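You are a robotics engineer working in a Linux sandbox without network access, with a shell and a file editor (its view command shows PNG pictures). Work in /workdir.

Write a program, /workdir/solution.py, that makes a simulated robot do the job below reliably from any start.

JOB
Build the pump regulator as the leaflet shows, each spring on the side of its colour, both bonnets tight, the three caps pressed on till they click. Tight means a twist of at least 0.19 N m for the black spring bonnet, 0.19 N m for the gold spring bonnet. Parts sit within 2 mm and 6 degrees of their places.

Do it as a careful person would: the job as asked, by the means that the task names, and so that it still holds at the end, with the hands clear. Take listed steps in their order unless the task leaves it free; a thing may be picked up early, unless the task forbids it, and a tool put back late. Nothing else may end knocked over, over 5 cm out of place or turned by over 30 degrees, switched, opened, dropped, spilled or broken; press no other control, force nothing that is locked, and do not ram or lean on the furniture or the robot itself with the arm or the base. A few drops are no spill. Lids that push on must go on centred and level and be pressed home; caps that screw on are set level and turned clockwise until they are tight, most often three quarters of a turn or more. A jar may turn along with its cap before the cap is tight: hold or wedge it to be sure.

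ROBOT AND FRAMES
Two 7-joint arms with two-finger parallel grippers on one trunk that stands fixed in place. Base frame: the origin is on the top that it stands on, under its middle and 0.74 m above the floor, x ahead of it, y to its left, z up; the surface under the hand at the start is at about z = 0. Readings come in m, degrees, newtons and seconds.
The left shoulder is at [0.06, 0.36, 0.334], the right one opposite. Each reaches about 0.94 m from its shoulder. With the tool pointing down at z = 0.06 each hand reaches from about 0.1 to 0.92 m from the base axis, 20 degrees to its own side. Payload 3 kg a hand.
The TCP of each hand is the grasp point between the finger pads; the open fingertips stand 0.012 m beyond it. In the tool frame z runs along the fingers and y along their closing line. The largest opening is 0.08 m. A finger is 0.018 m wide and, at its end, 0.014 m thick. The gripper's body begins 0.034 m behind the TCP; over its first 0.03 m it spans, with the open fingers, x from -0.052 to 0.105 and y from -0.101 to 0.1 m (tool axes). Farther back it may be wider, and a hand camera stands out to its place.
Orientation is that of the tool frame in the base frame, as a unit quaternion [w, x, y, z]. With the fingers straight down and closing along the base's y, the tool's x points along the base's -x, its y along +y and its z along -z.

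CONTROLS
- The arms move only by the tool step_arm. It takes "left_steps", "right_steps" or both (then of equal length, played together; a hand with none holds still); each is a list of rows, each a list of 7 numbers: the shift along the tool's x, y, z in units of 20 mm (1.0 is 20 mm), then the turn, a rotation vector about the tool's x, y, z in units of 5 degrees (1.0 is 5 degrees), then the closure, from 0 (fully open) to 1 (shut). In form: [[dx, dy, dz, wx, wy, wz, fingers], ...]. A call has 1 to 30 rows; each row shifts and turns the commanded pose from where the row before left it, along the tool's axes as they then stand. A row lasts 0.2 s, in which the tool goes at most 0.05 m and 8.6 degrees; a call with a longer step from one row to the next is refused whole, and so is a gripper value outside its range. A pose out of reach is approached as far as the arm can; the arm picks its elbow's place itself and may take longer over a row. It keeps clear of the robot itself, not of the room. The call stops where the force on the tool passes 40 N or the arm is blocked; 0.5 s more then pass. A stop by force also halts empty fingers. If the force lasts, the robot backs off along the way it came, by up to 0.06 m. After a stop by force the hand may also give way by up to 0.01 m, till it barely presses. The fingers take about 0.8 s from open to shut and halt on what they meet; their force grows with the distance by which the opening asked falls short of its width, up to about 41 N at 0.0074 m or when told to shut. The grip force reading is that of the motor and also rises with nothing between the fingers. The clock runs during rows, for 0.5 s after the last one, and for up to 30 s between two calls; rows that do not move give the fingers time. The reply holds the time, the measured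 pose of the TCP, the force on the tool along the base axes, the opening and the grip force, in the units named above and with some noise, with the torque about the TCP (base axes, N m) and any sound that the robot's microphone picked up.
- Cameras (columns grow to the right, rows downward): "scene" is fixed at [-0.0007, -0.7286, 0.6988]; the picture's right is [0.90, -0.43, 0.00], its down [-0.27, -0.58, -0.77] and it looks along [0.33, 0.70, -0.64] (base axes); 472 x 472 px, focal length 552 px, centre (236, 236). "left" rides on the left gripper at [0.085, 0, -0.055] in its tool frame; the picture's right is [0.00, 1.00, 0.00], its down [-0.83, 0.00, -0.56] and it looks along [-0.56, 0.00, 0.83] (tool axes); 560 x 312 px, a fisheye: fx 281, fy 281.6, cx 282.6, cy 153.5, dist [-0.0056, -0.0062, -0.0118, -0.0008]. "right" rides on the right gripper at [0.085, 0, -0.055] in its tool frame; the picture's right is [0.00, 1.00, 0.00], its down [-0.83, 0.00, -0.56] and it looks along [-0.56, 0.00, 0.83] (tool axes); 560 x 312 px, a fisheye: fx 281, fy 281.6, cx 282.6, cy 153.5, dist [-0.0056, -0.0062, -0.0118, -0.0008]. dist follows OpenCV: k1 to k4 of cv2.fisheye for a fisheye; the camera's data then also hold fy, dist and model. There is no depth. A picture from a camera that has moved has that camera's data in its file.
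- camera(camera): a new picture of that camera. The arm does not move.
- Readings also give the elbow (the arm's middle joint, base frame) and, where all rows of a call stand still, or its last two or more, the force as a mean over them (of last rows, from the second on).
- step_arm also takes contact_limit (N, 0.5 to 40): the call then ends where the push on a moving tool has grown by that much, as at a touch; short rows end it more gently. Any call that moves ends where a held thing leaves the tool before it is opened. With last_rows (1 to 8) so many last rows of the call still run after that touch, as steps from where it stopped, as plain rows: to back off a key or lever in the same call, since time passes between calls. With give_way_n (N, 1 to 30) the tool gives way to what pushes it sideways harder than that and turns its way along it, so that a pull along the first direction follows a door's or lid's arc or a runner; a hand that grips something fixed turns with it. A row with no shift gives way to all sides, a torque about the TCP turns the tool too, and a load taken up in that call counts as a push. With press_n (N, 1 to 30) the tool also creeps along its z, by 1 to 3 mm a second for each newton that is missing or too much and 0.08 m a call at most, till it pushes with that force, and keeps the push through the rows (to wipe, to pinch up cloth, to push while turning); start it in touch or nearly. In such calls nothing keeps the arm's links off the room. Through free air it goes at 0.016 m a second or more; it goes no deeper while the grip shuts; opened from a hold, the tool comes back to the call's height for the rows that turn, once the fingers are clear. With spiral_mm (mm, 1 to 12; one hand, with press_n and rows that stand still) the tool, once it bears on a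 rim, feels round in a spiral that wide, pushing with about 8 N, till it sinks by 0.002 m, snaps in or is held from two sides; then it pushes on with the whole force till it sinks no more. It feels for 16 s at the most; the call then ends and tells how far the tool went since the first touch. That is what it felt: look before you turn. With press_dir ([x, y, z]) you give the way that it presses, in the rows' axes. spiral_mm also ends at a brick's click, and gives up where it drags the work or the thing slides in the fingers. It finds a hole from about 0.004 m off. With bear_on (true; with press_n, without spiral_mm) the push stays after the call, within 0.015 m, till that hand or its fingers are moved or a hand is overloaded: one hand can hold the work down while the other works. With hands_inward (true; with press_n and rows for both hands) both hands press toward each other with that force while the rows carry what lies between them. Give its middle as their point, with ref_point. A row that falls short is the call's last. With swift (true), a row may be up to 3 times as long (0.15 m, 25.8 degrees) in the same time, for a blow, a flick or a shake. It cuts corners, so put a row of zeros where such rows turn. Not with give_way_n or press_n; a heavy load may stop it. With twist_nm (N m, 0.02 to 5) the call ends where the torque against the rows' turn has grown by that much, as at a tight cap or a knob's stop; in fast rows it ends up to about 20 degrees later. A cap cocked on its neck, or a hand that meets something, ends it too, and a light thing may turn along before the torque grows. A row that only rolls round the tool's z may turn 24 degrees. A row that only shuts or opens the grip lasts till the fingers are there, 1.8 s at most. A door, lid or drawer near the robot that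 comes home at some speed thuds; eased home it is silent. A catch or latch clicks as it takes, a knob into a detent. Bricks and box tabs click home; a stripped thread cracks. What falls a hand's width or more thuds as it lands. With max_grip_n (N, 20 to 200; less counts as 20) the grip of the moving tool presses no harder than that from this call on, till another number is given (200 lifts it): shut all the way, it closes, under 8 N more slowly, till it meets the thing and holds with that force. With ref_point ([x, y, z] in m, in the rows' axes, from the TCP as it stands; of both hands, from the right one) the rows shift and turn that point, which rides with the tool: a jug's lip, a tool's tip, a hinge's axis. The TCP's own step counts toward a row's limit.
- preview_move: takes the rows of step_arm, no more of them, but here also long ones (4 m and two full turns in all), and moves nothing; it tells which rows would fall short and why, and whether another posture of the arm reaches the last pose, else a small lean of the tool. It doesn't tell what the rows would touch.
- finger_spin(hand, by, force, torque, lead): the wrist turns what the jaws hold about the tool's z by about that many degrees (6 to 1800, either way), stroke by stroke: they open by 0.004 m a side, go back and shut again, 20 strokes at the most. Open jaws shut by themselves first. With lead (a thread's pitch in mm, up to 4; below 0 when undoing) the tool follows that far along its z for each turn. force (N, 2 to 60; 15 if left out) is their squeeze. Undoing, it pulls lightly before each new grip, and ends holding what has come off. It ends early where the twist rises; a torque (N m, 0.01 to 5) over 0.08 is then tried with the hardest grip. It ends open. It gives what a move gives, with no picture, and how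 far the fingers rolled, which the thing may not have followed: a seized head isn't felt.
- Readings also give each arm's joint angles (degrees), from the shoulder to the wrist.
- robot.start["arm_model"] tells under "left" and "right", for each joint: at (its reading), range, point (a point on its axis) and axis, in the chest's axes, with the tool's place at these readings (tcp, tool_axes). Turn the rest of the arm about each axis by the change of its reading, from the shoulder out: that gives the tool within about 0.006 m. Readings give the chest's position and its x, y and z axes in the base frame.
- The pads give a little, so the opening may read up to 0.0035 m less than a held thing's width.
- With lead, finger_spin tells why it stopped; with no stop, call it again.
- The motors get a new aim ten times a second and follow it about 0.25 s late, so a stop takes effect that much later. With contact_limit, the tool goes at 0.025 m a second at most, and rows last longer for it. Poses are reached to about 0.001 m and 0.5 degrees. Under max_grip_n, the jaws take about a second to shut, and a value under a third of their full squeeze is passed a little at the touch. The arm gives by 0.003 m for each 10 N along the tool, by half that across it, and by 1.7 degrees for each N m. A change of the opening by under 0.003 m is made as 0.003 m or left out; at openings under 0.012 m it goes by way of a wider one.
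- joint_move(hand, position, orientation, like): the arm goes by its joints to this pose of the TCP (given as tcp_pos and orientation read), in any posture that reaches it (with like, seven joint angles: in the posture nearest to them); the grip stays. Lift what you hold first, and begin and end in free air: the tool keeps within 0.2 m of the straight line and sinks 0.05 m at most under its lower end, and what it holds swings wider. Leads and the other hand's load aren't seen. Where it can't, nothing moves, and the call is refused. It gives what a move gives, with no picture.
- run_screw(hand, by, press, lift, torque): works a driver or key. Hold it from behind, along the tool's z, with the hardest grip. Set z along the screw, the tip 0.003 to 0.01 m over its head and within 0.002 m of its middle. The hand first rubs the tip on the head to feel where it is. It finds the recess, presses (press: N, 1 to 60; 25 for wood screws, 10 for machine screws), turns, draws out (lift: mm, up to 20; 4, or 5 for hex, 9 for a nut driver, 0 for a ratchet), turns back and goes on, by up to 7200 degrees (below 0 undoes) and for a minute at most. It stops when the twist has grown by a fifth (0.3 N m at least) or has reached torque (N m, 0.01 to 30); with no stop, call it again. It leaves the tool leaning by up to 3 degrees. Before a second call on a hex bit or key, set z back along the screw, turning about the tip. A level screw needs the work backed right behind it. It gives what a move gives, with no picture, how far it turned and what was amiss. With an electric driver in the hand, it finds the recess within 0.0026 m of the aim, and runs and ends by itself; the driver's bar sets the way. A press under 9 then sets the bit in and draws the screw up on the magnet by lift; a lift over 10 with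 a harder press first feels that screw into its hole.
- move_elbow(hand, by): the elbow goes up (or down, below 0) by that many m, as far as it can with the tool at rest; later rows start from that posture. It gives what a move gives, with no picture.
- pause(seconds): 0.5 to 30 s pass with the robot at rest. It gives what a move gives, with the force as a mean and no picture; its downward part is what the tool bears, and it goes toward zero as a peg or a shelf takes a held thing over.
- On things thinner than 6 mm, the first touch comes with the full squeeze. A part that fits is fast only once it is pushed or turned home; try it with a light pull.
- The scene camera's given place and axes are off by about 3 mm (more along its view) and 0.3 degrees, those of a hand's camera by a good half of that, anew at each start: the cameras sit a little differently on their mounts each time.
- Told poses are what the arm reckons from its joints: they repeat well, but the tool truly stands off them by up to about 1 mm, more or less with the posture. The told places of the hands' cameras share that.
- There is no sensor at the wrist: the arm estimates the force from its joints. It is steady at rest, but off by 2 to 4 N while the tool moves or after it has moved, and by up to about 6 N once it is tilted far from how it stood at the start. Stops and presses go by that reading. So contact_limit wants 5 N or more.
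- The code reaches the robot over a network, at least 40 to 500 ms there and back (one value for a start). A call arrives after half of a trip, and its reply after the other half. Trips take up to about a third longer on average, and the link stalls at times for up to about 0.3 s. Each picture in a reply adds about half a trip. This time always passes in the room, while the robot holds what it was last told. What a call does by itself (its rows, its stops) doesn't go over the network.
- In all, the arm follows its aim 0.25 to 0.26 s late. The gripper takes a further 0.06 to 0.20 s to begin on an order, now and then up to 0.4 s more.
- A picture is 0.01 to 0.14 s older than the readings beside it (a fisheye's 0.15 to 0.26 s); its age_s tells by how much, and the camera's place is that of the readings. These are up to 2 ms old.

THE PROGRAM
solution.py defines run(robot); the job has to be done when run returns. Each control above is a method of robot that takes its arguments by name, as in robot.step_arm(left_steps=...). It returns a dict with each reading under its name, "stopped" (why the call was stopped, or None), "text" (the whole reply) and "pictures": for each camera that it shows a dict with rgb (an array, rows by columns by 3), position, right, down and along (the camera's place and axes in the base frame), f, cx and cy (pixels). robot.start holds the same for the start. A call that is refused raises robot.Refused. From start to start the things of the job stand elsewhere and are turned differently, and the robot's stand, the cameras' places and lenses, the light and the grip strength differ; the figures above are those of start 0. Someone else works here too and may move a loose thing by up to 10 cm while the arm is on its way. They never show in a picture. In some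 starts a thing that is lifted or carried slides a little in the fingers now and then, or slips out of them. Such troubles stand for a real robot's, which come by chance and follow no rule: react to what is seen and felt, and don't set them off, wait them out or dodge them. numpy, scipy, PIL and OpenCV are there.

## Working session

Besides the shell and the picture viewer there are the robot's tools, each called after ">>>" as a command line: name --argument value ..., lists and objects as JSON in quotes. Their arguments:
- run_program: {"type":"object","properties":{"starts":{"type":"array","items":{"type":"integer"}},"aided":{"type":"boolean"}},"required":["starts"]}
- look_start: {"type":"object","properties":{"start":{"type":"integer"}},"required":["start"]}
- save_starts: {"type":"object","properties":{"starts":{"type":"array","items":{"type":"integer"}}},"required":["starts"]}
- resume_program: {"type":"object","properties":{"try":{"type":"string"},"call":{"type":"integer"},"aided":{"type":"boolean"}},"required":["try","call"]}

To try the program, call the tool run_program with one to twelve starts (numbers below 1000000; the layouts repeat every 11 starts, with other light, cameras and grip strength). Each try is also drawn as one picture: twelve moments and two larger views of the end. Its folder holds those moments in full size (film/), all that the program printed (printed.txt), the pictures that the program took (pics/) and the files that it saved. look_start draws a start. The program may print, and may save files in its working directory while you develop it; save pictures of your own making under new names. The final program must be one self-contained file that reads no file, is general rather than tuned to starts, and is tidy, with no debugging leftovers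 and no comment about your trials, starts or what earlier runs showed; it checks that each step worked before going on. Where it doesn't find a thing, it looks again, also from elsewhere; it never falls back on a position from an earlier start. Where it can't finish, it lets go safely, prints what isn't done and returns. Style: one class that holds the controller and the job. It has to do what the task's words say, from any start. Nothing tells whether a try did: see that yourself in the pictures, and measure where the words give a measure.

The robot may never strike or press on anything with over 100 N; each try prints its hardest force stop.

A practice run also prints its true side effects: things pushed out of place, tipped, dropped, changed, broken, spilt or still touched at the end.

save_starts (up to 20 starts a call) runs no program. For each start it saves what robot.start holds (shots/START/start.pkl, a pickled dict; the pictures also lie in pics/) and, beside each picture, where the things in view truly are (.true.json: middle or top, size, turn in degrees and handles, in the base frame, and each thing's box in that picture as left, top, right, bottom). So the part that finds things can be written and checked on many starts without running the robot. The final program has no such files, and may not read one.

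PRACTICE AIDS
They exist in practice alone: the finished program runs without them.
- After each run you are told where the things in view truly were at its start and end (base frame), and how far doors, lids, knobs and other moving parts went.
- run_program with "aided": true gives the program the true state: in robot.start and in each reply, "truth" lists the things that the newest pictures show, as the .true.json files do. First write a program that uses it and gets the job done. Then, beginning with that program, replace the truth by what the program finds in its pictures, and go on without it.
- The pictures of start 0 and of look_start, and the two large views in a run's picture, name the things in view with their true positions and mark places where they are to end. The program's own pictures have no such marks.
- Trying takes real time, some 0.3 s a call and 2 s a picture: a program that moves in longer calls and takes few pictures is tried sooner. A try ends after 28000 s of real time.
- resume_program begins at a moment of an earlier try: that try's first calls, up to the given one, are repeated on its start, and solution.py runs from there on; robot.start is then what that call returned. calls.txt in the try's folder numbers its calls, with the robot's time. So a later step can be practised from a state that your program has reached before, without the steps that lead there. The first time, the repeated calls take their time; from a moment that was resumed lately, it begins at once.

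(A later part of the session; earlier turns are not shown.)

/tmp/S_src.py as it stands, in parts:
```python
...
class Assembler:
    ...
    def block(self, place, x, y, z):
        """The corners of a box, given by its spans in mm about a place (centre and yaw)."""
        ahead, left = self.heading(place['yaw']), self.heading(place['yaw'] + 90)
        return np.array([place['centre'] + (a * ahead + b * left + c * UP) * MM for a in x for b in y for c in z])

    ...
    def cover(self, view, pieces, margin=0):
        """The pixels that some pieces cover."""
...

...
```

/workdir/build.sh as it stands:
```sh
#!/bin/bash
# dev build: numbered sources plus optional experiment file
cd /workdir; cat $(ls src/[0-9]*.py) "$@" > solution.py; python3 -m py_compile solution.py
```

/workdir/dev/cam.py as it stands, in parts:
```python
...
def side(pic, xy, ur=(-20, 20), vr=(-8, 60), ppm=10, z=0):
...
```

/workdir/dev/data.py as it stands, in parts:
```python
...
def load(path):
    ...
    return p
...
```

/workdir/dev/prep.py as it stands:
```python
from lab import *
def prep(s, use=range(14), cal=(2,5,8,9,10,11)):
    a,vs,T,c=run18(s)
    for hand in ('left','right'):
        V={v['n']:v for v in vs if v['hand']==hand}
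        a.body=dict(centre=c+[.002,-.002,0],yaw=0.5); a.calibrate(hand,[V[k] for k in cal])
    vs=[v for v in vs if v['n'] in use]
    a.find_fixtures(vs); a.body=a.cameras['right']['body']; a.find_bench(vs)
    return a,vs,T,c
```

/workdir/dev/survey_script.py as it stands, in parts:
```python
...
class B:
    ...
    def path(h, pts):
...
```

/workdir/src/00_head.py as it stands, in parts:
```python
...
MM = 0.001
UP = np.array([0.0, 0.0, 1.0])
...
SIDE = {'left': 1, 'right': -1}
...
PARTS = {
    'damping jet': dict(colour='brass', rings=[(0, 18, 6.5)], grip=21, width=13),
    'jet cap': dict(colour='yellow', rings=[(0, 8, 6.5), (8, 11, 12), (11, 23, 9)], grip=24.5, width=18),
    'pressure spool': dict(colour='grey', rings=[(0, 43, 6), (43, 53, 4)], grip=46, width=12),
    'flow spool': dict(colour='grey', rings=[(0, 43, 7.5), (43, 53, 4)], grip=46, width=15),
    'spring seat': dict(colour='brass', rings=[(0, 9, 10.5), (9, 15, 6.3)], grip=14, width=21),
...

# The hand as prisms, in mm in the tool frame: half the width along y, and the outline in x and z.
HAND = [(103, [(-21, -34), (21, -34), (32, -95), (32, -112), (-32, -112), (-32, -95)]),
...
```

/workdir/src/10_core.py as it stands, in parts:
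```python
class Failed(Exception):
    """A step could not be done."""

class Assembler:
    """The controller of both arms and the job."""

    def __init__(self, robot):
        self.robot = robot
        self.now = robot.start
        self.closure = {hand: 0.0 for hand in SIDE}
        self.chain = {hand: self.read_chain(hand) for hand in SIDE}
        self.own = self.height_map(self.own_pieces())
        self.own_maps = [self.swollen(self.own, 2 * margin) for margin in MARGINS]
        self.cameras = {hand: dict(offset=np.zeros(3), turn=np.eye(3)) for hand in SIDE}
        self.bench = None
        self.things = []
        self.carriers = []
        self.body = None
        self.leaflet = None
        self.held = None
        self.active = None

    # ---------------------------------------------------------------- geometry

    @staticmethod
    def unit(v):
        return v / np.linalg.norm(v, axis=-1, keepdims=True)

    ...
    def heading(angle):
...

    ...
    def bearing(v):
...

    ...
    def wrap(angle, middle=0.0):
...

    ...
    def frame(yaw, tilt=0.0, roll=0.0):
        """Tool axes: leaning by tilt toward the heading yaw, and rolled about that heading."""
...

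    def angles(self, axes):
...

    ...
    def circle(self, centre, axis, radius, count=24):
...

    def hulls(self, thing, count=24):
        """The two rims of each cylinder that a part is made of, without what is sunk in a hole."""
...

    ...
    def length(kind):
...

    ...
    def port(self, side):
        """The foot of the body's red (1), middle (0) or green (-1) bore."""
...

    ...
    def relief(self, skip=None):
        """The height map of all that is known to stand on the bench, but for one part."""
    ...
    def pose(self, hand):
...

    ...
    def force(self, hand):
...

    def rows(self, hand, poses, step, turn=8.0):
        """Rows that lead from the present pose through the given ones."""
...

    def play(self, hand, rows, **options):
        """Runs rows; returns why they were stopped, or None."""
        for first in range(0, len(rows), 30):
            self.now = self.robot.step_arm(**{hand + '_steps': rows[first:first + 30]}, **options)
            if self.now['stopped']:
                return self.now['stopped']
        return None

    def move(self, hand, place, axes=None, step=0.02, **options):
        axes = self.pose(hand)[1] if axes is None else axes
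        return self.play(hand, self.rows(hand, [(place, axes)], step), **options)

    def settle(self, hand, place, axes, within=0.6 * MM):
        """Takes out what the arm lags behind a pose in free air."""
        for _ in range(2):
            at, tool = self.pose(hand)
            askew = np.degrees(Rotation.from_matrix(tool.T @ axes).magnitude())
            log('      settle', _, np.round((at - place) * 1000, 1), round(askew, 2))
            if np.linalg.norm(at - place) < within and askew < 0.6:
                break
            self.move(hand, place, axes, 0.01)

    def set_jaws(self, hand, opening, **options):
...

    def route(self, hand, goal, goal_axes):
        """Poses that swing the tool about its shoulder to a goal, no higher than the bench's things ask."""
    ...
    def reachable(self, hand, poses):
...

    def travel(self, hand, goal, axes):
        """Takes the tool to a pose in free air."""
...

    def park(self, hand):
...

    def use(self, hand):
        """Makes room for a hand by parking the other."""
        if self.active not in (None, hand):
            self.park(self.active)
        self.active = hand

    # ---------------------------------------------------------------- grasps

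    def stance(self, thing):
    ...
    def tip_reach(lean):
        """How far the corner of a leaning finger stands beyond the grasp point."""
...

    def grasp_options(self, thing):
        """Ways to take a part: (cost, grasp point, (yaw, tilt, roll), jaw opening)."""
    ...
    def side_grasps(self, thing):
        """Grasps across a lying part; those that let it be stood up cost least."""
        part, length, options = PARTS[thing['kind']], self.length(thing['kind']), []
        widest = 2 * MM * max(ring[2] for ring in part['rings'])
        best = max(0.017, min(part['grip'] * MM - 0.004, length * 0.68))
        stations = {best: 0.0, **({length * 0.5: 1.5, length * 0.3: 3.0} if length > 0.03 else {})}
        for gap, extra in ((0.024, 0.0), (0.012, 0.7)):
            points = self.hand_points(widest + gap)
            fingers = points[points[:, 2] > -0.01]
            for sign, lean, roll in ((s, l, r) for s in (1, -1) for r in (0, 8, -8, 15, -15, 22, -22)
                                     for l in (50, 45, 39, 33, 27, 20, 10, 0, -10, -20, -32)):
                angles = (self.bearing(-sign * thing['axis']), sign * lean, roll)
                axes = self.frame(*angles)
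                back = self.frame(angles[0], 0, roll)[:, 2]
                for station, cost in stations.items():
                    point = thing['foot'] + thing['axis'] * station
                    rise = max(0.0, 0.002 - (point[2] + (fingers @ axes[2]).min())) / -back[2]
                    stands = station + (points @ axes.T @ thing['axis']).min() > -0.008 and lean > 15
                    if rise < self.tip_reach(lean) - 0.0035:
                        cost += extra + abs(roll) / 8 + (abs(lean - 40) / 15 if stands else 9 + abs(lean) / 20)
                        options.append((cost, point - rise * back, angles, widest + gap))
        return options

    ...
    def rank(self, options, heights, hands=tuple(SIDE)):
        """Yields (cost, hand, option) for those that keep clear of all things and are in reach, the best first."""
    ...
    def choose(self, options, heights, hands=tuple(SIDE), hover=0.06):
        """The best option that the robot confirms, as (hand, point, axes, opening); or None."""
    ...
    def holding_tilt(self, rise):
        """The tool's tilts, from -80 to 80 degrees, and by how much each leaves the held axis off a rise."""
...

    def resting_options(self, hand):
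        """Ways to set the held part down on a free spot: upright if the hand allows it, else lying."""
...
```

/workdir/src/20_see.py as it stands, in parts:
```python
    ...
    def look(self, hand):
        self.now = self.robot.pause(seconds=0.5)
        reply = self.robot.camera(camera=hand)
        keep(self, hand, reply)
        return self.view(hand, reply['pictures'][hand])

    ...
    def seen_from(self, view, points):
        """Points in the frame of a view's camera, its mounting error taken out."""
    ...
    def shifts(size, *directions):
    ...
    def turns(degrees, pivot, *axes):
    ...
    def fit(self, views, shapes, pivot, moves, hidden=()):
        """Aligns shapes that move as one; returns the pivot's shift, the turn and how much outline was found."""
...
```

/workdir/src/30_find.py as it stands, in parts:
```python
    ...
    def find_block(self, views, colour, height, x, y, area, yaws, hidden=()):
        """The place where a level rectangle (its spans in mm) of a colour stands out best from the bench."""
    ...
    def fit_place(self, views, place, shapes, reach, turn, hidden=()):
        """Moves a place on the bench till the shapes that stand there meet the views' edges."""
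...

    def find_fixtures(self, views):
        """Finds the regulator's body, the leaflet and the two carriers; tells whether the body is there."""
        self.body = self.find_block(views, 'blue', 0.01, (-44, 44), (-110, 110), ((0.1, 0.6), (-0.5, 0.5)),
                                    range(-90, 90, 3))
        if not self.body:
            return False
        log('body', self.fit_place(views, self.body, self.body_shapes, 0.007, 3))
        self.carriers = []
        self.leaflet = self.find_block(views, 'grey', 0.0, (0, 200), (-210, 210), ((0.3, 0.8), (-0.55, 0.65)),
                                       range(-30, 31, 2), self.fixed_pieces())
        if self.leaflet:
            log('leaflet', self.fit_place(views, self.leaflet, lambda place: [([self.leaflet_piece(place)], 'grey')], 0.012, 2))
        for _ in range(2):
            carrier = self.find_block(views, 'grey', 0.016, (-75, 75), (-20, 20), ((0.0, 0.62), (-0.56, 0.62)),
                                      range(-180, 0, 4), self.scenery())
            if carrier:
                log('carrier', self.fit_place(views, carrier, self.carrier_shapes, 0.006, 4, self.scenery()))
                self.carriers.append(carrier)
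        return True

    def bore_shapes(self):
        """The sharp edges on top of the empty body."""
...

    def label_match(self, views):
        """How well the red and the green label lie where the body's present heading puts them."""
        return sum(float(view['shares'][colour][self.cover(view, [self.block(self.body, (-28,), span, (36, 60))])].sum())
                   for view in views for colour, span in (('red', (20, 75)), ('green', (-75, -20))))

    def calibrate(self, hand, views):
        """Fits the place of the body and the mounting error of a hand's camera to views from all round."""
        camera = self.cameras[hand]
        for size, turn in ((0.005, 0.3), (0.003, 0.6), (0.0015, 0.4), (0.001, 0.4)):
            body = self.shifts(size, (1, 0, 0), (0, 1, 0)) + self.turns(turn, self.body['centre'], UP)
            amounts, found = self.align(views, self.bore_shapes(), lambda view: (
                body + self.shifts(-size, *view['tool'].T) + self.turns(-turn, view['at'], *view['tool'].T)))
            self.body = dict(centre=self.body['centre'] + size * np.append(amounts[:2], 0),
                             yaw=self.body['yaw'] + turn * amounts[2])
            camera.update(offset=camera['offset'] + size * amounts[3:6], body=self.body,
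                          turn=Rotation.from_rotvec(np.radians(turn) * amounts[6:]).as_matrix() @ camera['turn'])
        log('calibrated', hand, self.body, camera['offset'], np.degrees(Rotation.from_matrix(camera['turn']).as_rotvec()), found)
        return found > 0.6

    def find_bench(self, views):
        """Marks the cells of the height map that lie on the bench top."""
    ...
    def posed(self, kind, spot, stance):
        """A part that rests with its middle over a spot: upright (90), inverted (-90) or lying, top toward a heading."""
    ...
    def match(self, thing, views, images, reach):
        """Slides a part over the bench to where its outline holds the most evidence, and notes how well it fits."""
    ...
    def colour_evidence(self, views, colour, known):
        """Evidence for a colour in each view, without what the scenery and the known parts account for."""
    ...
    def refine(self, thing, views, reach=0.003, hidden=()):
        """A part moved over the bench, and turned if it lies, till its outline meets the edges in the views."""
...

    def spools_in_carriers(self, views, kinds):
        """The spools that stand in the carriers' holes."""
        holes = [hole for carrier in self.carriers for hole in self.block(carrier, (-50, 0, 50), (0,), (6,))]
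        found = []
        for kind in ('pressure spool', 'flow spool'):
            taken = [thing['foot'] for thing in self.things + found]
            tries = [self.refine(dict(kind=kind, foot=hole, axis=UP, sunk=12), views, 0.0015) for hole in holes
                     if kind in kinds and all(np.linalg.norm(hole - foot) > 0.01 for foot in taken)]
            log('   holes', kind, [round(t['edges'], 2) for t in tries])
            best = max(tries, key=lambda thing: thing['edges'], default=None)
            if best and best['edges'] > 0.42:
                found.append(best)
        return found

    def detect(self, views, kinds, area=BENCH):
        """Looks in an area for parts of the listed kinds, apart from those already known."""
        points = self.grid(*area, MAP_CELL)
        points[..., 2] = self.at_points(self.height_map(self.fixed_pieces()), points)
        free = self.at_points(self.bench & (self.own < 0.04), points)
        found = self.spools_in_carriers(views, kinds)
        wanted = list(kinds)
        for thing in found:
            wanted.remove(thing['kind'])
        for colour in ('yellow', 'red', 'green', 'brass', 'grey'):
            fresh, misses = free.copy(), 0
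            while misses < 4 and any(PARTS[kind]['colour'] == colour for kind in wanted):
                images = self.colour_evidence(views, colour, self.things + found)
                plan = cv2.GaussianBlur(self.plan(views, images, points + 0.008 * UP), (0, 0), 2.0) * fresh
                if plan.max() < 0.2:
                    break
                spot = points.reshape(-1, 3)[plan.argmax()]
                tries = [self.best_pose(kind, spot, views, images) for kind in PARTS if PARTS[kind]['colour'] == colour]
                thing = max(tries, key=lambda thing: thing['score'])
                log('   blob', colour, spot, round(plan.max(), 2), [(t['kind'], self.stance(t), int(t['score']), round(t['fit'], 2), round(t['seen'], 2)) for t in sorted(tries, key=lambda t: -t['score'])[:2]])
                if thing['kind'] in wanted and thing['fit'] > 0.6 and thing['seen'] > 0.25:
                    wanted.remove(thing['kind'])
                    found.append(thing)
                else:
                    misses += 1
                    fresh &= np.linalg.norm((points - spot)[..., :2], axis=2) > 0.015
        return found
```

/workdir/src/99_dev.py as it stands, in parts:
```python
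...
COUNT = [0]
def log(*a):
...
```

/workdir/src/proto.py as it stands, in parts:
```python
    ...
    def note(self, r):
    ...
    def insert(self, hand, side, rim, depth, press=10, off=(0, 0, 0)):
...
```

View /tmp/a.png

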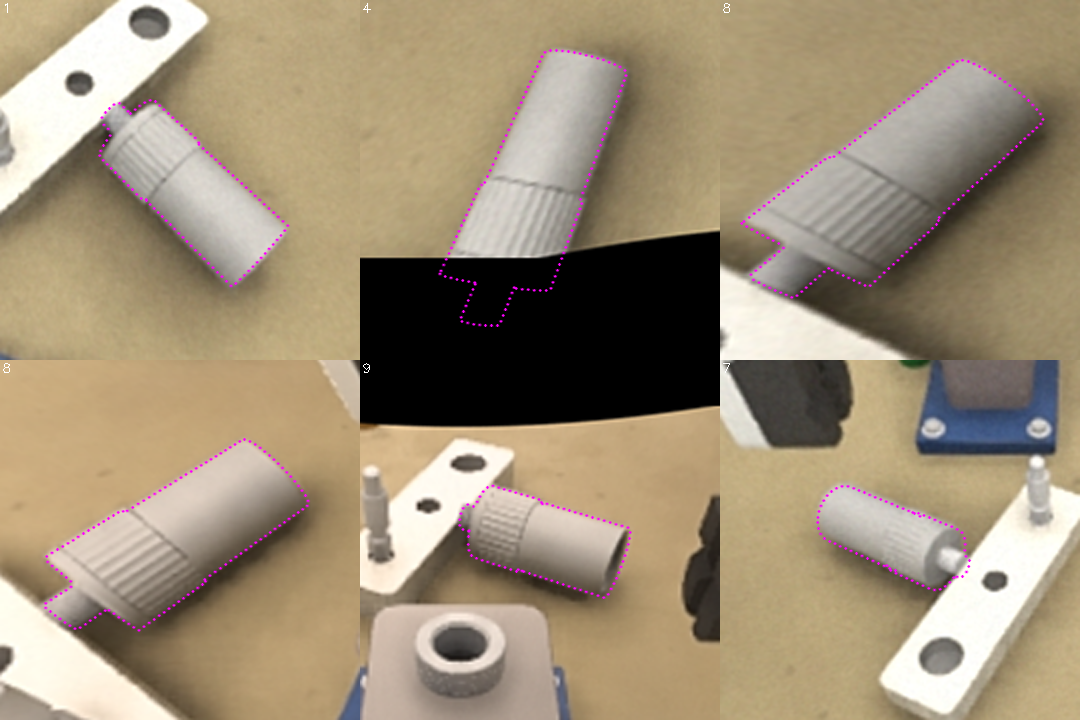

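```bash
cd /workdir && (python3 dev/t_detect.py "(0,2,3,5,6,8,9,10,11)" > /tmp/o1.txt &  python3 dev/t_detect.py "(0,1,2,4,5,6,8,9,10,11)" > /tmp/o2.txt; wait); cat /tmp/o1.txt; echo; cat /tmp/o2.txt
```

```text
25 err 1.1 minfit 0.75 minseen 0.54 miss [] bad [] 14.7 [array([0.32, 0.57]), array([0.33, 0.33])]
26 err 1.4 minfit 0.8 minseen 0.32 miss [] bad [('gold spring bonnet', 'lying', 4, 1, array([0.155, 0.224, 0.019]))] 18.8 [array([0.28, 0.64]), array([0.29, 0.31])]
27 err 1.0 minfit 0.72 minseen 0.47 miss ['flow spool'] bad [] 21.5 [array([0.29, 0.67]), array([0.29, 0.32])]
28 err 0.9 minfit 0.82 minseen 0.55 miss [] bad [] 19.8 [array([0.31, 0.6 ]), array([0.31, 0.31])]
29 err 0.9 minfit 0.75 minseen 0.53 miss [] bad [('jet cap', 'upright', 4, 0, array([0.144, 0.436, 0.012]))] 18.4 [array([0.3 , 0.63]), array([0.28, 0.33])]
30 err 1.1 minfit 0.78 minseen 0.41 miss [] bad [('gold spring bonnet', 'lying', 11, 179, array([ 0.234, -0.004,  0.019]))] 18.5 [array([0.32, 0.57]), array([0.3 , 0.34])]
31 err 0.9 minfit 0.81 minseen 0.58 miss [] bad [] 19.9 [array([0.29, 0.66]), array([0.31, 0.33])]
32 err 1.2 minfit 0.7 minseen 0.3 miss [] bad [] 17.4 [array([0.3 , 0.53]), array([0.32, 0.32])]
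33 err 1.1 minfit 0.71 minseen 0.41 miss [] bad [('black spring bonnet', 'lying', 2, 46, array([ 0.281, -0.267,  0.017]))] 18.7 [array([0.33, 0.58]), array([0.32, 0.35])]
34 err 1.1 minfit 0.72 minseen 0.51 miss [] bad [('black spring bonnet', 'lying', 5, 1, array([ 0.489, -0.314,  0.017]))] 17.7 [array([0.3 , 0.48]), array([0.29, 0.32])]
35 err 1.2 minfit 0.77 minseen 0.47 miss [] bad [] 19.1 [array([0.29, 0.6 ]), array([0.29, 0.32])]

25 err 1.2 minfit 0.75 minseen 0.55 miss [] bad [] 17.7 [array([0.33, 0.57]), array([0.35, 0.35])]
26 err 1.3 minfit 0.82 minseen 0.38 miss [] bad [] 21.1 [array([0.31, 0.65]), array([0.3 , 0.34])]
27 err 1.2 minfit 0.72 minseen 0.52 miss [] bad [] 16.1 [array([0.28, 0.67]), array([0.3 , 0.31])]
28 err 0.9 minfit 0.81 minseen 0.56 miss [] bad [] 20.4 [array([0.31, 0.59]), array([0.31, 0.34])]
29 err 0.8 minfit 0.77 minseen 0.51 miss [] bad [('jet cap', 'upright', 4, 0, array([0.144, 0.436, 0.012])), ('gold spring bonnet', 'lying', 4, 1, array([0.083, 0.156, 0.019]))] 20.3 [array([0.32, 0.63]), array([0.28, 0.35])]
30 err 1.0 minfit 0.77 minseen 0.41 miss [] bad [] 19.9 [array([0.28, 0.58]), array([0.28, 0.3 ])]
31 err 1.0 minfit 0.82 minseen 0.58 miss [] bad [] 20.4 [array([0.29, 0.62]), array([0.33, 0.33])]
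32 err 1.3 minfit 0.83 minseen 0.49 miss [] bad [] 21.0 [array([0.29, 0.52]), array([0.3 , 0.31])]
33 err 1.2 minfit 0.71 minseen 0.37 miss [] bad [('black spring bonnet', 'lying', 2, 46, array([ 0.281, -0.267,  0.017]))] 19.5 [array([0.33, 0.57]), array([0.32, 0.35])]
34 err 1.1 minfit 0.82 minseen 0.49 miss [] bad [('black spring bonnet', 'lying', 5, 1, array([ 0.489, -0.314,  0.017]))] 18.1 [array([0.31, 0.5 ]), array([0.29, 0.32])]
35 err 1.4 minfit 0.79 minseen 0.44 miss [] bad [] 19.4 [array([0.31, 0.6 ]), array([0.3 , 0.35])]
```

```bash
cd /workdir && ls runs/016_start10 | grep -v pkl; python3 - <<'E'
import json
t=json.load(open('/workdir/runs/016_start10/truth.json'))
print(type(t), list(t)[:5] if isinstance(t,dict) else len(t))
E
python3 - <<'E'
import sys; sys.path.insert(0,'/workdir/dev')
from prep import *
import glob
f=sorted(glob.glob('/workdir/runs/016_start10/s*.pkl')); print([x.split('/')[-1][:-4] for x in f][-14:])
for x in f[-2:]:
    for t in pickle.load(open(x,'rb'))['truth']: print(t['name'],t['centre'],t.get('foot_top_z'),t['tilt'])
for s in (25,28,30,33):
    a,vs,T,c=prep(s,range(12))
    def lm():
        return [round(sum(float(v['shares'][col][a.cover(v,[a.block(a.body,(-28,28),span,(30,60))])].sum()) for v in vs)/255) for col,span in (('red',(20,75)),('green',(-75,-20)))]
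    x=lm(); a.body=dict(a.body,yaw=a.body['yaw']+180); print(s,x,lm())
E
```

```text
calls.txt
film
film.png
log.txt
pics
printed.txt
solution.py
['s043_at_red_tamper_cap', 's044_held_red_tamper_cap', 's045_over_red_tamper_cap', 's046_close_red_tamper_cap', 's047_in_red_tamper_cap', 's048_after_red_tamper_cap', 's049_hover_green_tamper_cap', 's050_near_green_tamper_cap', 's051_at_green_tamper_cap', 's052_held_green_tamper_cap', 's053_over_green_tamper_cap', 's054_close_green_tamper_cap', 's055_in_green_tamper_cap', 's056_after_green_tamper_cap']
red regulator spring [0.319, 0.128, 0.105] [0.087, 0.123] 0
spring guide [0.32, 0.128, 0.122] [0.111, 0.132] 0
spring seat [0.32, 0.032, 0.086] [0.078, 0.093] 0
green regulator spring [0.32, 0.032, 0.105] [0.087, 0.123] 0
spring guide [0.32, 0.032, 0.122] [0.111, 0.132] 0
black spring bonnet [0.32, 0.128, 0.112] [0.07, 0.154] 0
red tamper cap [0.32, 0.128, 0.151] [0.142, 0.16] 0
gold spring bonnet [0.32, 0.032, 0.111] [0.069, 0.153] 0
green tamper cap [0.32, 0.032, 0.152] [0.143, 0.161] 0
jet cap [0.32, 0.08, 0.071] [0.059, 0.082] 0
left spool carrier [0.236, -0.033, 0.009] [0.0, 0.018] 0
regulator leaflet [0.577, 0.132, 0.133] [0.0, 0.265] 0
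right spool carrier [0.23, 0.32, 0.009] [0.0, 0.018] 0
red regulator spring [0.319, 0.128, 0.105] [0.087, 0.123] 0
spring guide [0.32, 0.128, 0.122] [0.111, 0.132] 0
spring seat [0.32, 0.032, 0.086] [0.078, 0.093] 0
green regulator spring [0.32, 0.032, 0.105] [0.087, 0.123] 0
spring guide [0.32, 0.032, 0.122] [0.111, 0.132] 0
black spring bonnet [0.32, 0.128, 0.112] [0.07, 0.154] 0
red tamper cap [0.32, 0.128, 0.151] [0.142, 0.16] 0
gold spring bonnet [0.32, 0.032, 0.111] [0.069, 0.153] 0
green tamper cap [0.32, 0.032, 0.15] [0.141, 0.159] 0
jet cap [0.32, 0.08, 0.071] [0.059, 0.082] 0
left spool carrier [0.236, -0.033, 0.009] [0.0, 0.018] 0
regulator leaflet [0.577, 0.132, 0.133] [0.0, 0.265] 0
right spool carrier [0.23, 0.32, 0.009] [0.0, 0.018] 0
25 [4908, 3051] [0, 0]
28 [5104, 3204] [0, 0]
30 [4985, 2919] [0, 4]
33 [4944, 3364] [0, 48]Traceback (most recent call last):
  File "<stdin>", line 2, in <module>
FileNotFoundError: [Errno 2] No such file or directory: '/workdir/runs/016_start10/truth.json'
```

```bash
cd /workdir && python3 - <<'E'
p='src/00_head.py'; s=open(p).read()
s=s.replace("""# The hand as prisms""","""# The leaflet's steps: the part, its port (1 red, 0 middle, -1 green), and three heights of its foot in mm:
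# where it meets what it goes into, how low the hand brings it, and where it ends.
STEPS = [('damping jet', 0, 68, 60, 39), ('jet cap', 0, 68, 59, 59),
         ('pressure spool', 1, 78, 47, 35), ('flow spool', -1, 78, 47, 35),
         ('spring seat', 1, 88, 78, 78), ('spring seat', -1, 88, 78, 78),
         ('red regulator spring', 1, 93, 87, 87), ('green regulator spring', -1, 93, 87, 87),
         ('spring guide', 1, 123, 111, 111), ('spring guide', -1, 123, 111, 111),
         ('black spring bonnet', 1, 132, 73, 67), ('gold spring bonnet', -1, 132, 73, 67),
         ('red tamper cap', 1, 151, 139, 139), ('green tamper cap', -1, 151, 139, 139)]
# The twist, in N m, to which the bonnets are run down, and the least that a check has to show.
TWIST_ASKED, TWIST_NEEDED = 0.3, 0.22

# Where the left hand looks at the bench from (x, y, z, yaw); the right one mirrors it.
SURVEY = [(0.39, 0.42, 0.27, 0), (0.33, 0.24, 0.21, 70), (0.36, 0.12, 0.27, 0), (0.27, 0.13, 0.21, -90),
          (0.27, 0.13, 0.21, -160), (0.34, 0.12, 0.27, -175), (0.4, 0.42, 0.27, -175), (0.38, 0.4, 0.21, -90)]

# The hand as prisms""")
open(p,'w').write(s)
p='src/30_find.py'; s=open(p).read()
old=s[s.index("    def label_match"):s.index("    def calibrate")]
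new='''    def label_match(self, views, body):
        """How much red and green shows where a heading of the body puts its two labels."""
        return sum(float(view['shares'][colour][self.cover(view, [self.block(body, (-28, 28), span, (30, 60))])].sum())
                   for view in views for colour, span in (('red', (20, 75)), ('green', (-75, -20))))

'''
s=s.replace(old,new)
old=s[s.index("    def find_fixtures"):s.index("        self.carriers = []\n        self.leaflet = self.find_block")]
new='''    def find_body(self, views):
        """Finds the regulator's body and, by its labels, which is its red side."""
        body = self.find_block(views, 'blue', 0.01, (-44, 44), (-110, 110), ((0.1, 0.6), (-0.5, 0.5)), range(-90, 90, 3))
        if body:
            self.fit_place(views, body, self.body_shapes, 0.007, 3)
            self.body = max((body, dict(body, yaw=body['yaw'] + 180)), key=lambda turned: self.label_match(views, turned))

    def find_fixtures(self, views):
        """Finds the leaflet and the two carriers."""
'''
s=s.replace(old,new).replace("""                self.carriers.append(carrier)
        return True
""","""                self.carriers.append(carrier)
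""")
open(p,'w').write(s)
p='dev/prep.py'; s=open(p).read()
s=s.replace("a.find_fixtures(vs); a.body=a.cameras['right']['body'];","a.find_fixtures(vs);")
open(p,'w').write(s)
E
grep -n "heard" -r runs/016_start10/log.txt runs/015_start10/log.txt | head -5; grep -n -A12 "===== black" runs/015_start10/log.txt | cut -c1-220 | head -40; cat src/exp3.py
```

```text
runs/016_start10/log.txt:154:   SAY ['heard: snap', 'stops so far: 1, the hardest at 48 N']
runs/016_start10/log.txt:182:   SAY ['heard: snap', 'stops so far: 1, the hardest at 48 N']
2:===== black spring bonnet
3-  try 16.9 right [ 0.3916 -0.0507  0.0199] [97.  0. -8.] 0.059000000000000004 (np.float64(0.016), np.float64(0.0), 25)
4-chosen after 0
5-travel right [ 0.3916 -0.0507  0.0799] [97.  0. -8.] top 0.176 miss 0.0014 None [-8.4, 21.8, 44.4, 144.7, -58.2, 22.0, -8.8]
6-      settle 0 [-0.2  0.6  0.8] 0.26
7-      settle 1 [ 0.1 -0.2 -0.2] 0.47
8-   down [ 0.3922 -0.0514  0.0195] F [ 0.5 -0.4 -0.4] T [0.12, 0.07, -0.14] w 0.0588 0.1 None t 570.7
9-      settle 0 [ 0.6 -0.7 -0.4] 0.34
10-      settle 1 [-0.8  0.2  0.8] 0.56
11-   shut [ 0.3917 -0.0507  0.0195] F [ 1.4 -0.3 -0.6] T [-0.11, 0.09, -0.05] w 0.0326 24.7 None t 574.8
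12-   lifted [ 0.3916 -0.0512  0.0599] F [-0.1 -0.1 -2.8] T [-0.05, -0.04, -0.02] w 0.0326 23.7 None t 576.5
13-      truth black spring bonnet [0.39, -0.035, 0.058] tilt 89 yaw -99.0 [0.04, 0.077]
14-  try 5.8 right [ 0.4732 -0.1897  0.02  ] [120.   0.   0.] 0.0486 (np.float64(0.016), np.float64(0.0), 27)

def run(robot):
    import pickle
    now = robot.start
    robot.start = {**pickle.load(open('/workdir/shots/10/start.pkl', 'rb')), **now}
    a = Assembler(robot)
    hand = 'right' if abs(a.pose('right')[0][1]) < 0.5 else 'left'
    a.active = hand
    a.closure[hand] = 1 - a.opening(hand) / 0.08
    def full():
        log('   TEXT', [l for l in a.now['text'].split('\n') if not l.startswith(('left_', 'right_', 'chest', 't:', 'truth', 'left j', 'right j'))][:6], [k for k in a.now if not k.startswith(('left', 'right'))], a.now[hand + '_joint angles'])
    for k in range(3):
        a.now = robot.finger_spin(hand=hand, by=1080, force=30, torque=0.3, lead=1.5)
        a.state(hand, 'spin'); full()
        a.snap(hand, 'spun'); a.tell('black spring bonnet')
        if a.now['fingers rolled'] < 1000: break
    a.set_jaws(hand, 0.0); a.state(hand, 'shut')
    a.play(hand, a.still(hand, 3)); a.state(hand, 'still')
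    for k in range(8):
        a.play(hand, [[0, 0, 0, 0, 0, 0.4, 1.0]] * 2 + a.still(hand, 3), twist_nm=0.5); a.state(hand, 'twist'); log(a.angles(a.pose(hand)[1]))
        if a.now['stopped'] or abs(a.now[hand + '_torque'][2]) > 0.45: break
    full()
    a.set_jaws(hand, 0.055); a.state(hand, 'open')
    a.snap(hand, 'spun'); a.tell('black spring bonnet')
```

```bash
cd /workdir && cat > src/40_job.py <<'E'

    # ---------------------------------------------------------------- keeping track of the parts

    def loose(self):
        return [thing for thing in self.things if not thing.get('fitted')]

    def missing(self):
        """The kinds of the parts whose place is not known."""
        kinds = [step[0] for step in STEPS]
        for thing in self.things + [self.held] * bool(self.held):
            kinds.remove(thing['kind'])
        return kinds

    def forget(self, thing):
        self.things = [other for other in self.things if other is not thing]

    def clear_arms(self):
        for hand in sorted(SIDE, key=lambda hand: -abs(self.pose(hand)[0][1])):
            places = self.pose(hand)[0] * [1, 1, 0], np.array([0.45, SIDE[hand] * 0.45, 0.0])
            self.play(hand, self.rows(hand, [(place + 0.36 * UP, self.frame(0.0)) for place in places], 0.045))
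            self.park(hand)

    def views_from(self, hand, stations):
        """Takes a picture at each station (x, y, z, yaw) that the hand gets to."""
        self.use(hand)
        self.closure[hand] = 0.0
        views = []
        for *place, yaw in stations:
            if self.reachable(hand, self.route(hand, np.array(place), self.frame(yaw))):
                self.travel(hand, np.array(place), self.frame(yaw))
                views.append(self.look(hand))
        return views

    def survey(self, shift=0.0):
        """Looks over the whole bench with both hands, and finds the fixtures and all loose parts anew."""
        views = {hand: self.views_from(hand, [(x - shift, side * (y + shift), z, side * (yaw - 400 * shift))
                                              for x, y, z, yaw in SURVEY]) for hand, side in SIDE.items()}
        if not self.body:
            self.find_body(sum(views.values(), []))
        if not self.body:
            return
        for hand in reversed(SIDE):
            if 'body' not in self.cameras[hand]:
                close = self.views_from(hand, [(*self.port(side)[:2], z, SIDE[hand] * yaw) for side, z, yaw in CLOSE_UPS])
                self.calibrate(hand, views[hand][2::3] + close)
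                views[hand] += close
        views = sum(views.values(), [])
        self.things = [thing for thing in self.things if thing.get('fitted')]
        self.find_fixtures(views)
        self.find_bench(views)
        self.things += self.detect(views, self.missing())
        tell(self, *self.things)

    def look_round(self, spot):
        """Looks at a spot from three sides, and finds anew the loose parts that are in doubt there."""
        log('look round', spot)
        views = []
        for middle in (0, 120, 240):
            options = [(abs(turn) / 15 + tilt / -10 + 60 * (z - 0.14), spot * [1, 1, 0] + z * UP
                        - short * self.heading(middle + turn), (middle + turn, tilt, 0), 0.08)
                       for turn in (0, 20, -20, 40, -40) for tilt in (0, -15) for z in (0.14, 0.17, 0.21)
                       for short in (0.03, 0.08)]
            found = self.choose(options, self.relief(), hover=0.0)
            if found:
                hand, point, axes, _ = found
                self.closure[hand] = 0.0
                self.travel(hand, point, axes)
                views.append(self.look(hand))
        if views:
            self.review(views)
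            self.things += self.detect(views, self.missing(), [(c - 0.2, c + 0.2) for c in spot[:2]])
            tell(self, *self.things)

    def review(self, views):
        """Checks the loose parts against fresh views: trims the places of near ones and forgets those that are gone."""
        for thing in self.loose():
            others = [other for other in self.things if other is not thing]
            away = min(np.linalg.norm(self.seen_from(view, self.middle(thing))) for view in views)
            if away < 0.4 and not thing.get('sunk'):
                seen = self.match(thing, views, self.colour_evidence(views, PARTS[thing['kind']]['colour'], others), 0.006)
                if seen['seen'] > 0.4:
                    log('      review', thing['kind'], round(away, 2), 'fit', round(seen['fit'], 2), 'seen', round(seen['seen'], 2), np.round((seen['foot'] - thing['foot']) * 1000, 1)) if seen['fit'] < 0.7 else None
                    if seen['fit'] < (0.35 if away < 0.25 else -0.2):
                        self.forget(thing)
                        self.doubts.append(self.middle(thing))
        for carrier in self.carriers:
            top = [self.block(carrier, (-70, 70), (-15, 15), (18,))]
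            shown = np.concatenate([view['shares']['bench'][self.cover(view, top) & view['clear']] for view in views])
            if len(shown) > 500 and shown.mean() > 0.3 * 255:
                log('      carrier gone', carrier, shown.mean())
                self.stale = True

    def search(self, kind):
        """The loose parts of a kind; looks again, first near by and then all over, where something is amiss."""
        for attempt in range(5):
            while self.doubts and not self.stale:
                spot = self.doubts.pop()
                if self.missing():
                    self.look_round(spot)
            found = [thing for thing in self.loose() if thing['kind'] == kind]
            if found and not self.stale:
                return found
            if attempt == 3:
                break
            self.doubts, self.stale = [], False
            self.survey(0.02 * (attempt + 1))
        raise Failed(f'the {kind} is not to be found')

    # ---------------------------------------------------------------- taking and setting down

    def reach(self, hand, place, axes):
        """Travels to a pose, and puts the elbow up there if it has drifted aside."""
        if not self.travel(hand, place, axes):
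            raise Upset('the hand did not get there')
        if abs(self.now[hand + '_joint angles'][2]) > 25:
            self.note(self.robot.move_elbow(hand=hand, by=0.1))
            log('   elbow', self.now[hand + '_joint angles'], self.now['t'], self.pose(hand)[0] - place)

    def confirm(self, thing, views):
        """The part as close views show it; raises Upset if it is not as it was known."""
        self.review(views[-1:])
        if not self.doubts and not self.stale:
            seen = thing
            if not thing.get('sunk'):
                others = [other for other in self.things if other is not thing]
                seen = self.match(thing, views, self.colour_evidence(views, PARTS[thing['kind']]['colour'], others), 0.006)
                if seen['seen'] < 0.5:
                    seen = thing
            seen = self.refine(self.refine(seen, views), views, 0.001)
            log('   confirm', thing['kind'], 'fit', round(seen.get('fit', 9), 2), 'seen', round(seen.get('seen', 9), 2), 'edges', round(seen['edges'], 2), np.round((self.middle(seen) - self.middle(thing)) * 1000, 1))
            tell(self, seen)
            if seen['edges'] > 0.33 and seen.get('fit', 1) > 0.6:
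                return dict(foot=seen['foot'], axis=seen['axis'])
            self.forget(thing)
            self.doubts.append(self.middle(thing))
        raise Upset('something has been moved')

    def pick(self, thing, grasp):
        """Takes a loose part by a chosen grasp and lifts it."""
        hand, point, axes, opening = grasp
        self.closure[hand] = 1 - opening / 0.08
        self.reach(hand, point + 0.06 * UP, axes)
        views = []
        for height in (0.028, 0.0):
            views.append(self.look(hand))
            middle, axis = self.middle(thing), thing['axis']
            thing.update(self.confirm(thing, views))
            turn = self.wrap(self.bearing(thing['axis']) - self.bearing(axis)) * (self.stance(thing) == 'lying')
            if np.linalg.norm(self.middle(thing) - middle) > 0.003 or abs(turn) > 4:
                raise Upset('the part lies a little elsewhere')
            spin = Rotation.from_euler('z', turn, degrees=True).as_matrix()
            point, axes = self.middle(thing) + spin @ (point - middle), spin @ axes
            if self.move(hand, point + height * UP, axes, 0.01 if height else 0.005, contact_limit=8):
                state(self, hand, 'TOUCH')
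                self.back_off(hand, thing)
            self.settle(hand, point + height * UP, axes) if height else None
        self.set_jaws(hand, 0.0)
        state(self, hand, 'shut')
        at, tool = self.pose(hand)
        widths = [2 * ring[2] * MM for ring in PARTS[thing['kind']]['rings']]
        if self.stance(thing) == 'upright':
            widths = [PARTS[thing['kind']]['width'] * MM]
        elif abs(thing['axis'] @ tool[:, 1]) > 0.7:
            widths = [ring[1] * MM for ring in PARTS[thing['kind']]['rings']]
        if not any(-0.0037 < self.opening(hand) - width < 0.0012 for width in widths):
            self.set_jaws(hand, opening)
            self.back_off(hand, thing)
        self.take_in(hand, thing)
        self.move(hand, at + 0.06 * UP, tool, 0.01)

    def back_off(self, hand, thing):
        """Gives up a grasp and has the part looked for again."""
        self.move(hand, self.pose(hand)[0] + 0.06 * UP, step=0.01)
        self.forget(thing)
        self.doubts.append(self.middle(thing))
        raise Upset('the grasp missed')

    def take_in(self, hand, thing):
        """Notes how a part that still rests in its place sits between the shut fingers."""
        at, tool = self.pose(hand)
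        middle, axis = (self.middle(thing) - at) @ tool, thing['axis'] @ tool
        if abs(axis[1]) < 0.7 and abs(tool[2, 1]) < 0.05:
            middle, axis = middle * [1, 0, 1], self.unit(axis * [1, 0, 1])
        self.forget(thing)
        self.held = dict(kind=thing['kind'], foot=middle - axis * self.length(thing['kind']) / 2, axis=axis)
        view = self.look(hand)
        seen = self.refine(dict(self.carried(hand), sunk=thing.get('sunk', 0)), [view], 0.0015)
        log('   take in', np.round(self.held['foot'] * 1000, 1), np.round(((seen['foot'] - at) @ tool) * 1000, 1), 'edges', round(seen['edges'], 2))
        if seen['edges'] > 0.4 and self.stance(thing) == 'upright' and -tool[2, 2] > 0.95:
            self.held['foot'] = (self.held['foot'] + 2 * (seen['foot'] - at) @ tool) / 3
        self.held['width'] = self.opening(hand)

    def carried(self, hand):
        """The held part in the base frame."""
        at, tool = self.pose(hand)
        return dict(kind=self.held['kind'], foot=at + tool @ self.held['foot'], axis=tool @ self.held['axis'])

    def sits_fast(self, hand, view):
        """Tells whether the held part still sits in the fingers as it did, and notes by how much it has slid."""
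        at, tool = self.pose(hand)
        thing = self.carried(hand)
        shapes = [(self.hulls(thing, 48), PARTS[thing['kind']]['colour'])]
        still = self.fit([view], shapes, at, self.shifts(0.0006, UP, tool[:, 1]))[2]
        moves = self.shifts(0.008, UP) + self.shifts(0.0006, tool[:, 1]) + self.turns(15, at, tool[:, 1])
        shift, spin, found = self.fit([view], shapes, at, moves)
        turned = np.degrees(Rotation.from_matrix(spin).as_rotvec() @ tool[:, 1])
        log('   sits', thing['kind'], 'still', round(still, 2), 'free', round(found, 2), np.round(shift * 1000, 1), round(turned, 1), 'w', self.opening(hand), self.held['width'])
        tell(self, thing)
        if found < still + 0.1 or (abs(shift[2]) < 0.0012 and abs(turned) < 3):
            return abs(self.opening(hand) - self.held['width']) < 0.002
        self.held.update(foot=(shift + spin @ (thing['foot'] - at)) @ tool, axis=spin @ thing['axis'] @ tool)
        return False

    def set_down(self, hand):
        """Puts the held part on a free spot of the bench, upright if the hand allows it."""
        for _ in range(3):
            found = self.choose(self.resting_options(hand), self.relief(), (hand,), 0.035)
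            if not found:
                raise Failed(f'there is no room to set the {self.held["kind"]} down')
            _, point, axes, opening = found
            self.reach(hand, point + 0.035 * UP, axes)
            if self.sits_fast(hand, self.look(hand)):
                break
            self.held['width'] = self.opening(hand)
        self.move(hand, point + 0.008 * UP, axes, 0.005, contact_limit=6)
        if not self.now['stopped']:
            self.move(hand, point - 0.006 * UP, axes, 0.0015, contact_limit=5)
        state(self, hand, 'set down %.1f' % ((self.pose(hand)[0] - point)[2] * 1000))
        thing = self.carried(hand)
        stance = self.stance(thing) if self.stance(thing) != 'lying' else self.bearing(thing['axis'])
        spot = self.middle(thing) if self.stance(thing) == 'lying' else thing['foot']
        self.let_go(hand, opening, self.posed(thing['kind'], spot * [1, 1, 0], stance), 0.06)

    def let_go(self, hand, opening, thing, rise):
        self.held = None
        self.things.append(thing)
        self.set_jaws(hand, opening)
        self.move(hand, self.pose(hand)[0] + rise * UP, step=0.01)

    def grasp_for(self, things):
        """The part among some that is easiest to take, and the grasp; clears a neighbour away if none can be had."""
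        def ease(thing):
            return next(self.rank(self.grasp_options(thing), self.relief(thing)), (np.inf,))[0]

        for thing in sorted(things, key=ease) if len(things) > 1 else things:
            grasp = self.choose(self.grasp_options(thing), self.relief(thing))
            if grasp:
                return thing, grasp
        middle = self.middle(things[0])
        for other in sorted(self.loose(), key=lambda other: np.linalg.norm(self.middle(other) - middle))[1:4]:
            if np.linalg.norm(self.middle(other) - middle) < 0.13:
                grasp = self.choose(self.grasp_options(other), self.relief(other))
                if grasp:
                    self.pick(other, grasp)
                    self.set_down(grasp[0])
                    raise Upset('a neighbour was in the way')
        raise Failed(f'the {things[0]["kind"]} is out of reach')

    def fetch(self, kind):
        """Gets a part into a hand, top up and along the fingers; returns that hand."""
        for _ in range(5):
            thing, grasp = self.grasp_for(self.search(kind))
            self.pick(thing, grasp)
            if np.degrees(np.arccos(-self.held['axis'][2].clip(-1, 1))) < (3 if 'bonnet' in kind else 11.5):
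                return grasp[0]
            self.set_down(grasp[0])
        raise Failed(f'the {kind} could not be stood up')

    # ---------------------------------------------------------------- fitting the parts

    def present(self, hand, side, rim):
        """Holds the part upright over its port; returns the tool's pose at which the foot meets the rim."""
        tilts, askew = self.holding_tilt(90)
        tilt = tilts[askew.argmin()]
        options = [(abs(yaw) / 5, self.port(side) + (rim + 3) * MM * UP - self.frame(yaw, tilt) @ self.held['foot'],
                    (yaw, tilt, 0), self.opening(hand) + 0.012) for yaw in range(-180, 180, 20)]
        found = self.choose(options, self.relief(), (hand,), 0.02)
        if not found:
            self.set_down(hand)
            raise Upset('this hand cannot bring the part to its port')
        _, point, axes, _ = found
        self.reach(hand, point + 0.02 * UP, axes)
        view = self.look(hand)
        if not self.sits_fast(hand, view):
            self.held['width'] = self.opening(hand)
            self.set_down(hand)
            raise Upset('the part has slid in the fingers')
        hidden = [piece for thing in self.things + [self.carried(hand)] for piece in self.hulls(thing)]
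        shift, _, found = self.fit([view], self.bore_shapes(), point, self.shifts(0.002, (1, 0, 0), (0, 1, 0)), hidden)
        log('   body seen', np.round(shift * 1000, 2), round(found, 2))
        return point - 0.003 * UP, axes

    def lower(self, hand, entry, axes, depth, enough):
        """Lowers the held part past its rim, feeling for the opening; yields each time that it has gone in."""
        for x, y in ((0, 0), (0, 0), (1.2, 0), (-1.2, 0), (0, 1.2), (0, -1.2), (2.4, 0), (-2.4, 0)):
            place = entry + axes @ [x, y, 0] * MM * [1, 1, 0]
            self.move(hand, place + 0.004 * UP, axes, 0.005)
            self.settle(hand, place + 0.004 * UP, axes)
            self.move(hand, place - depth * UP, axes, 0.002, contact_limit=5)
            sunk = entry[2] - self.pose(hand)[0][2]
            state(self, hand, 'peck %s sunk %.1f of %.1f' % ((x, y), sunk * 1000, depth * 1000))
            if sunk > enough:
                yield
            self.move(hand, self.pose(hand)[0] * [1, 1, 0] + (entry[2] + 0.004) * UP, axes, 0.005)

    def press_home(self, hand):
        """Presses straight down, harder and harder, till a click is heard."""
        for push in (16, 23, 30):
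            if not self.clicked:
                self.play(hand, self.still(hand, 8), press_n=push, press_dir=(-self.pose(hand)[1][2]).tolist())
                state(self, hand, 'press %d' % push)
        return self.clicked

    def twist_held(self, hand):
        """The twist that the bonnet between the fingers stands against being turned on."""
        self.set_jaws(hand, 0.0)
        self.play(hand, self.still(hand, 3))
        slack, most = self.now[hand + '_torque'][2], 0.0
        for _ in range(4):
            self.play(hand, [[0, 0, 0, 0, 0, 0.4, 1.0]] * 2 + self.still(hand, 3), twist_nm=0.45)
            most = max(most, self.now[hand + '_torque'][2] - slack)
            state(self, hand, 'twist')
            if most > TWIST_NEEDED:
                break
        return most

    def screw_down(self, hand):
        """Runs the bonnet between the fingers down till it is tight."""
        self.held = None
        for _ in range(5):
            self.note(self.robot.finger_spin(hand=hand, by=720, force=30, torque=TWIST_ASKED, lead=1.5))
            state(self, hand, 'spin %s' % self.now.get('fingers rolled'))
            if self.now['stopped'] and self.twist_held(hand) > TWIST_NEEDED:
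                return True
        return False

    def in_place(self, hand, thing):
        """Tells whether a fresh view shows a fitted part where it belongs."""
        if thing['kind'] == 'damping jet':
            self.move(hand, self.port(0) + 0.125 * UP + self.pose(hand)[1][:, 0] * -0.06 * [1, 1, 0], self.frame(self.angles(self.pose(hand)[1])[0]))
            view = self.look(hand)
            mouth = self.cover(view, [self.circle(self.port(0) + 0.068 * UP, UP, 0.0065)])
            log('   jet', view['shares']['brass'][mouth].mean() / 255)
            return view['shares']['brass'][mouth].mean() > 0.1 * 255
        view = self.look(hand)
        shown = dict(thing, sunk=max(0, (78 if thing['side'] else 68) - thing['foot'][2] / MM))
        shift, _, found = self.fit([view], [(self.hulls(shown, 48), PARTS[thing['kind']]['colour'])], thing['foot'],
                                   self.shifts(0.004, UP) + self.shifts(0.001, view['tool'][:, 1]))
        log('   in place', thing['kind'], np.round(shift * 1000, 1), round(found, 2))
        tell(self, thing)
        return True

    def insert(self, hand, kind, side, rim, low, rest):
        """Fits the held part to its port and lets go of it."""
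        entry, axes = self.present(hand, side, rim)
        way, width = (rim - low) * MM, self.opening(hand)
        enough = -0.002 if kind == 'jet cap' else way - 0.008 if 'bonnet' in kind else 0.55 * way
        if 'spool' in kind:
            enough = way - 0.004
        self.clicked = False
        for _ in self.lower(hand, entry, axes, way + (0.003 if low == rest or 'bonnet' in kind else 0), enough):
            if 'cap' not in kind or self.press_home(hand):
                break
        else:
            self.set_down(hand)
            raise Upset('the part did not go in')
        tight = 'bonnet' not in kind or self.screw_down(hand)
        thing = dict(kind=kind, foot=self.port(side) + rest * MM * UP, axis=UP, fitted=True, side=side)
        self.let_go(hand, width + 0.014, thing, 0.035)
        if not tight:
            raise Failed(f'the {kind} does not get tight')
        if not self.in_place(hand, thing):
            self.forget(thing)
            self.doubts.append(self.port(side))
            raise Upset('the part is not in its place')

    def install(self, step):
        for _ in range(12):
            try:
                if self.held:
                    self.set_down(self.active)
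                return self.insert(self.fetch(step[0]), *step)
            except Upset as upset:
                log('UPSET', upset)
        raise Failed(f'the {step[0]} could not be fitted')

    def run(self):
        steps = list(STEPS)
        try:
            self.clear_arms()
            self.survey()
            while steps:
                log('=====', steps[0], self.now['t'])
                self.install(steps[0])
                steps.pop(0)
        except (Failed, self.robot.Refused) as reason:
            print(f'Not done ({reason}): ' + ', '.join(step[0] for step in steps))
        self.withdraw()
        log('END', self.now['t'])

    def withdraw(self):
        """Sets down what is still held and takes the hand clear."""
        try:
            if self.held:
                self.set_down(self.active)
        except (Failed, Upset, self.robot.Refused) as reason:
            print(f'Could not set the part down: {reason}')
        if self.active:
            self.park(self.active)


def run(robot):
    Assembler(robot).run()
E
python3 - <<'E'
p='/workdir/src/10_core.py'; s=open(p).read()
s=s.replace('''class Assembler:''','''class Upset(Exception):
    """Something is not as it was thought to be, so the step begins again."""


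class Assembler:''')
s=s.replace('''        self.active = None

''','''        self.active = None
        self.doubts = []
        self.stale = False
        self.clicked = False

''',1)
old=s[s.index("    def play(self"):s.index("    def move(self")]
new='''    def note(self, reply):
        """Takes in the readings of a call; raises Upset if the held part has left the fingers."""
        self.now = reply
        log('   heard', reply['heard']) if reply.get('heard') else None
        self.clicked |= any(sound in str(reply.get('heard')) for sound in ('snap', 'click'))
        if self.held and self.opening(self.active) < 0.003:
            log('LOST', self.held['kind'], self.pose(self.active)[0], reply['stopped'])
            self.held = None
            self.doubts.append(self.pose(self.active)[0])
            raise Upset('the part has slipped out')

    def play(self, hand, rows, **options):
        """Runs rows; returns why they were stopped, or None."""
        for first in range(0, len(rows), 30):
            self.note(self.robot.step_arm(**{hand + '_steps': rows[first:first + 30]}, **options))
            if self.now['stopped']:
                return self.now['stopped']
        return None

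'''
s=s.replace(old,new)
s=s.replace('''        self.active = hand

''','''        self.active = hand
        self.body = self.cameras[hand].get('body', self.body)

''',1)
s=s.replace("""            log('      settle', _, np.round((at - place) * 1000, 1), round(askew, 2))
""","")
# the hand's body against the part itself
s=s.replace("""        stations = {best: 0.0,""","""        hull = np.vstack(self.hulls(thing, 12))
        stations = {best: 0.0,""")
s=s.replace("""                    if rise < self.tip_reach(lean) - 0.0035:""","""                    if rise < self.tip_reach(lean) - 0.0035 and ((hull - point) @ axes[:, 2]).min() > -0.032:""")
open(p,'w').write(s)
p='/workdir/src/20_see.py'; s=open(p).read()
s=s.replace("self.now = self.robot.pause(seconds=0.5)","self.note(self.robot.pause(seconds=0.5))")
open(p,'w').write(s)
p='/workdir/src/00_head.py'; s=open(p).read()
s=s.replace("""
# The hand as prisms""","""# Where each hand looks at the body from: the port, the height and the yaw.
CLOSE_UPS = [(0, 0.135, -175), (0, 0.135, -90), (1, 0.15, 0), (-1, 0.15, 0)]

# The hand as prisms""")
open(p,'w').write(s)
p='/workdir/src/30_find.py'; s=open(p).read()
s=s.replace("""            camera.update(offset=camera['offset'] + size * amounts[3:6], body=self.body,""","""            camera.update(offset=camera['offset'] + size * amounts[3:6],""")
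s=s.replace("""        return found > 0.6
""","""        if found > 0.55:
            camera['body'] = self.body
""")
s=s.replace("def spools_in_carriers(self, views, kinds):","def spools_in_carriers(self, views, kinds, area):")
s=s.replace("""for hole in self.block(carrier, (-50, 0, 50), (0,), (6,))]""","""for hole in self.block(carrier, (-50, 0, 50), (0,), (6,))
                 if all(low < value < high for value, (low, high) in zip(hole, area))]""")
s=s.replace("self.spools_in_carriers(views, kinds)","self.spools_in_carriers(views, kinds, area)")
open(p,'w').write(s)
E
cat >> src/99_dev.py <<'E'
    for t in self.truth or []: TRUTH.setdefault(t['name'], []).append((COUNT[0], t))

TRUTH = {}
def tell(self, *things):
    for thing in things:
        c = TRUTH.get(thing['kind'], [])[-6:]
        m = self.middle(thing)
        if c:
            n, t = min(c, key=lambda e: np.linalg.norm(m - e[1]['centre']) + 1e-3 * (COUNT[0] - e[0]))
            log('         truth', thing['kind'], self.stance(thing), m, 'err', np.round((m - t['centre']) * 1000, 1), 'tilt', t['tilt'], 'age', COUNT[0] - n)
        else:
            log('         known', thing['kind'], self.stance(thing), m)

def state(self, hand, tag):
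    log('  ', tag, self.pose(hand)[0], 'F', self.force(hand), 'T', self.now[hand + '_torque'], 'w', self.opening(hand), self.now[hand + '_grasp_force'], self.now['stopped'], 't', self.now['t'])
E
./build.sh
```

```text
(no output)
```

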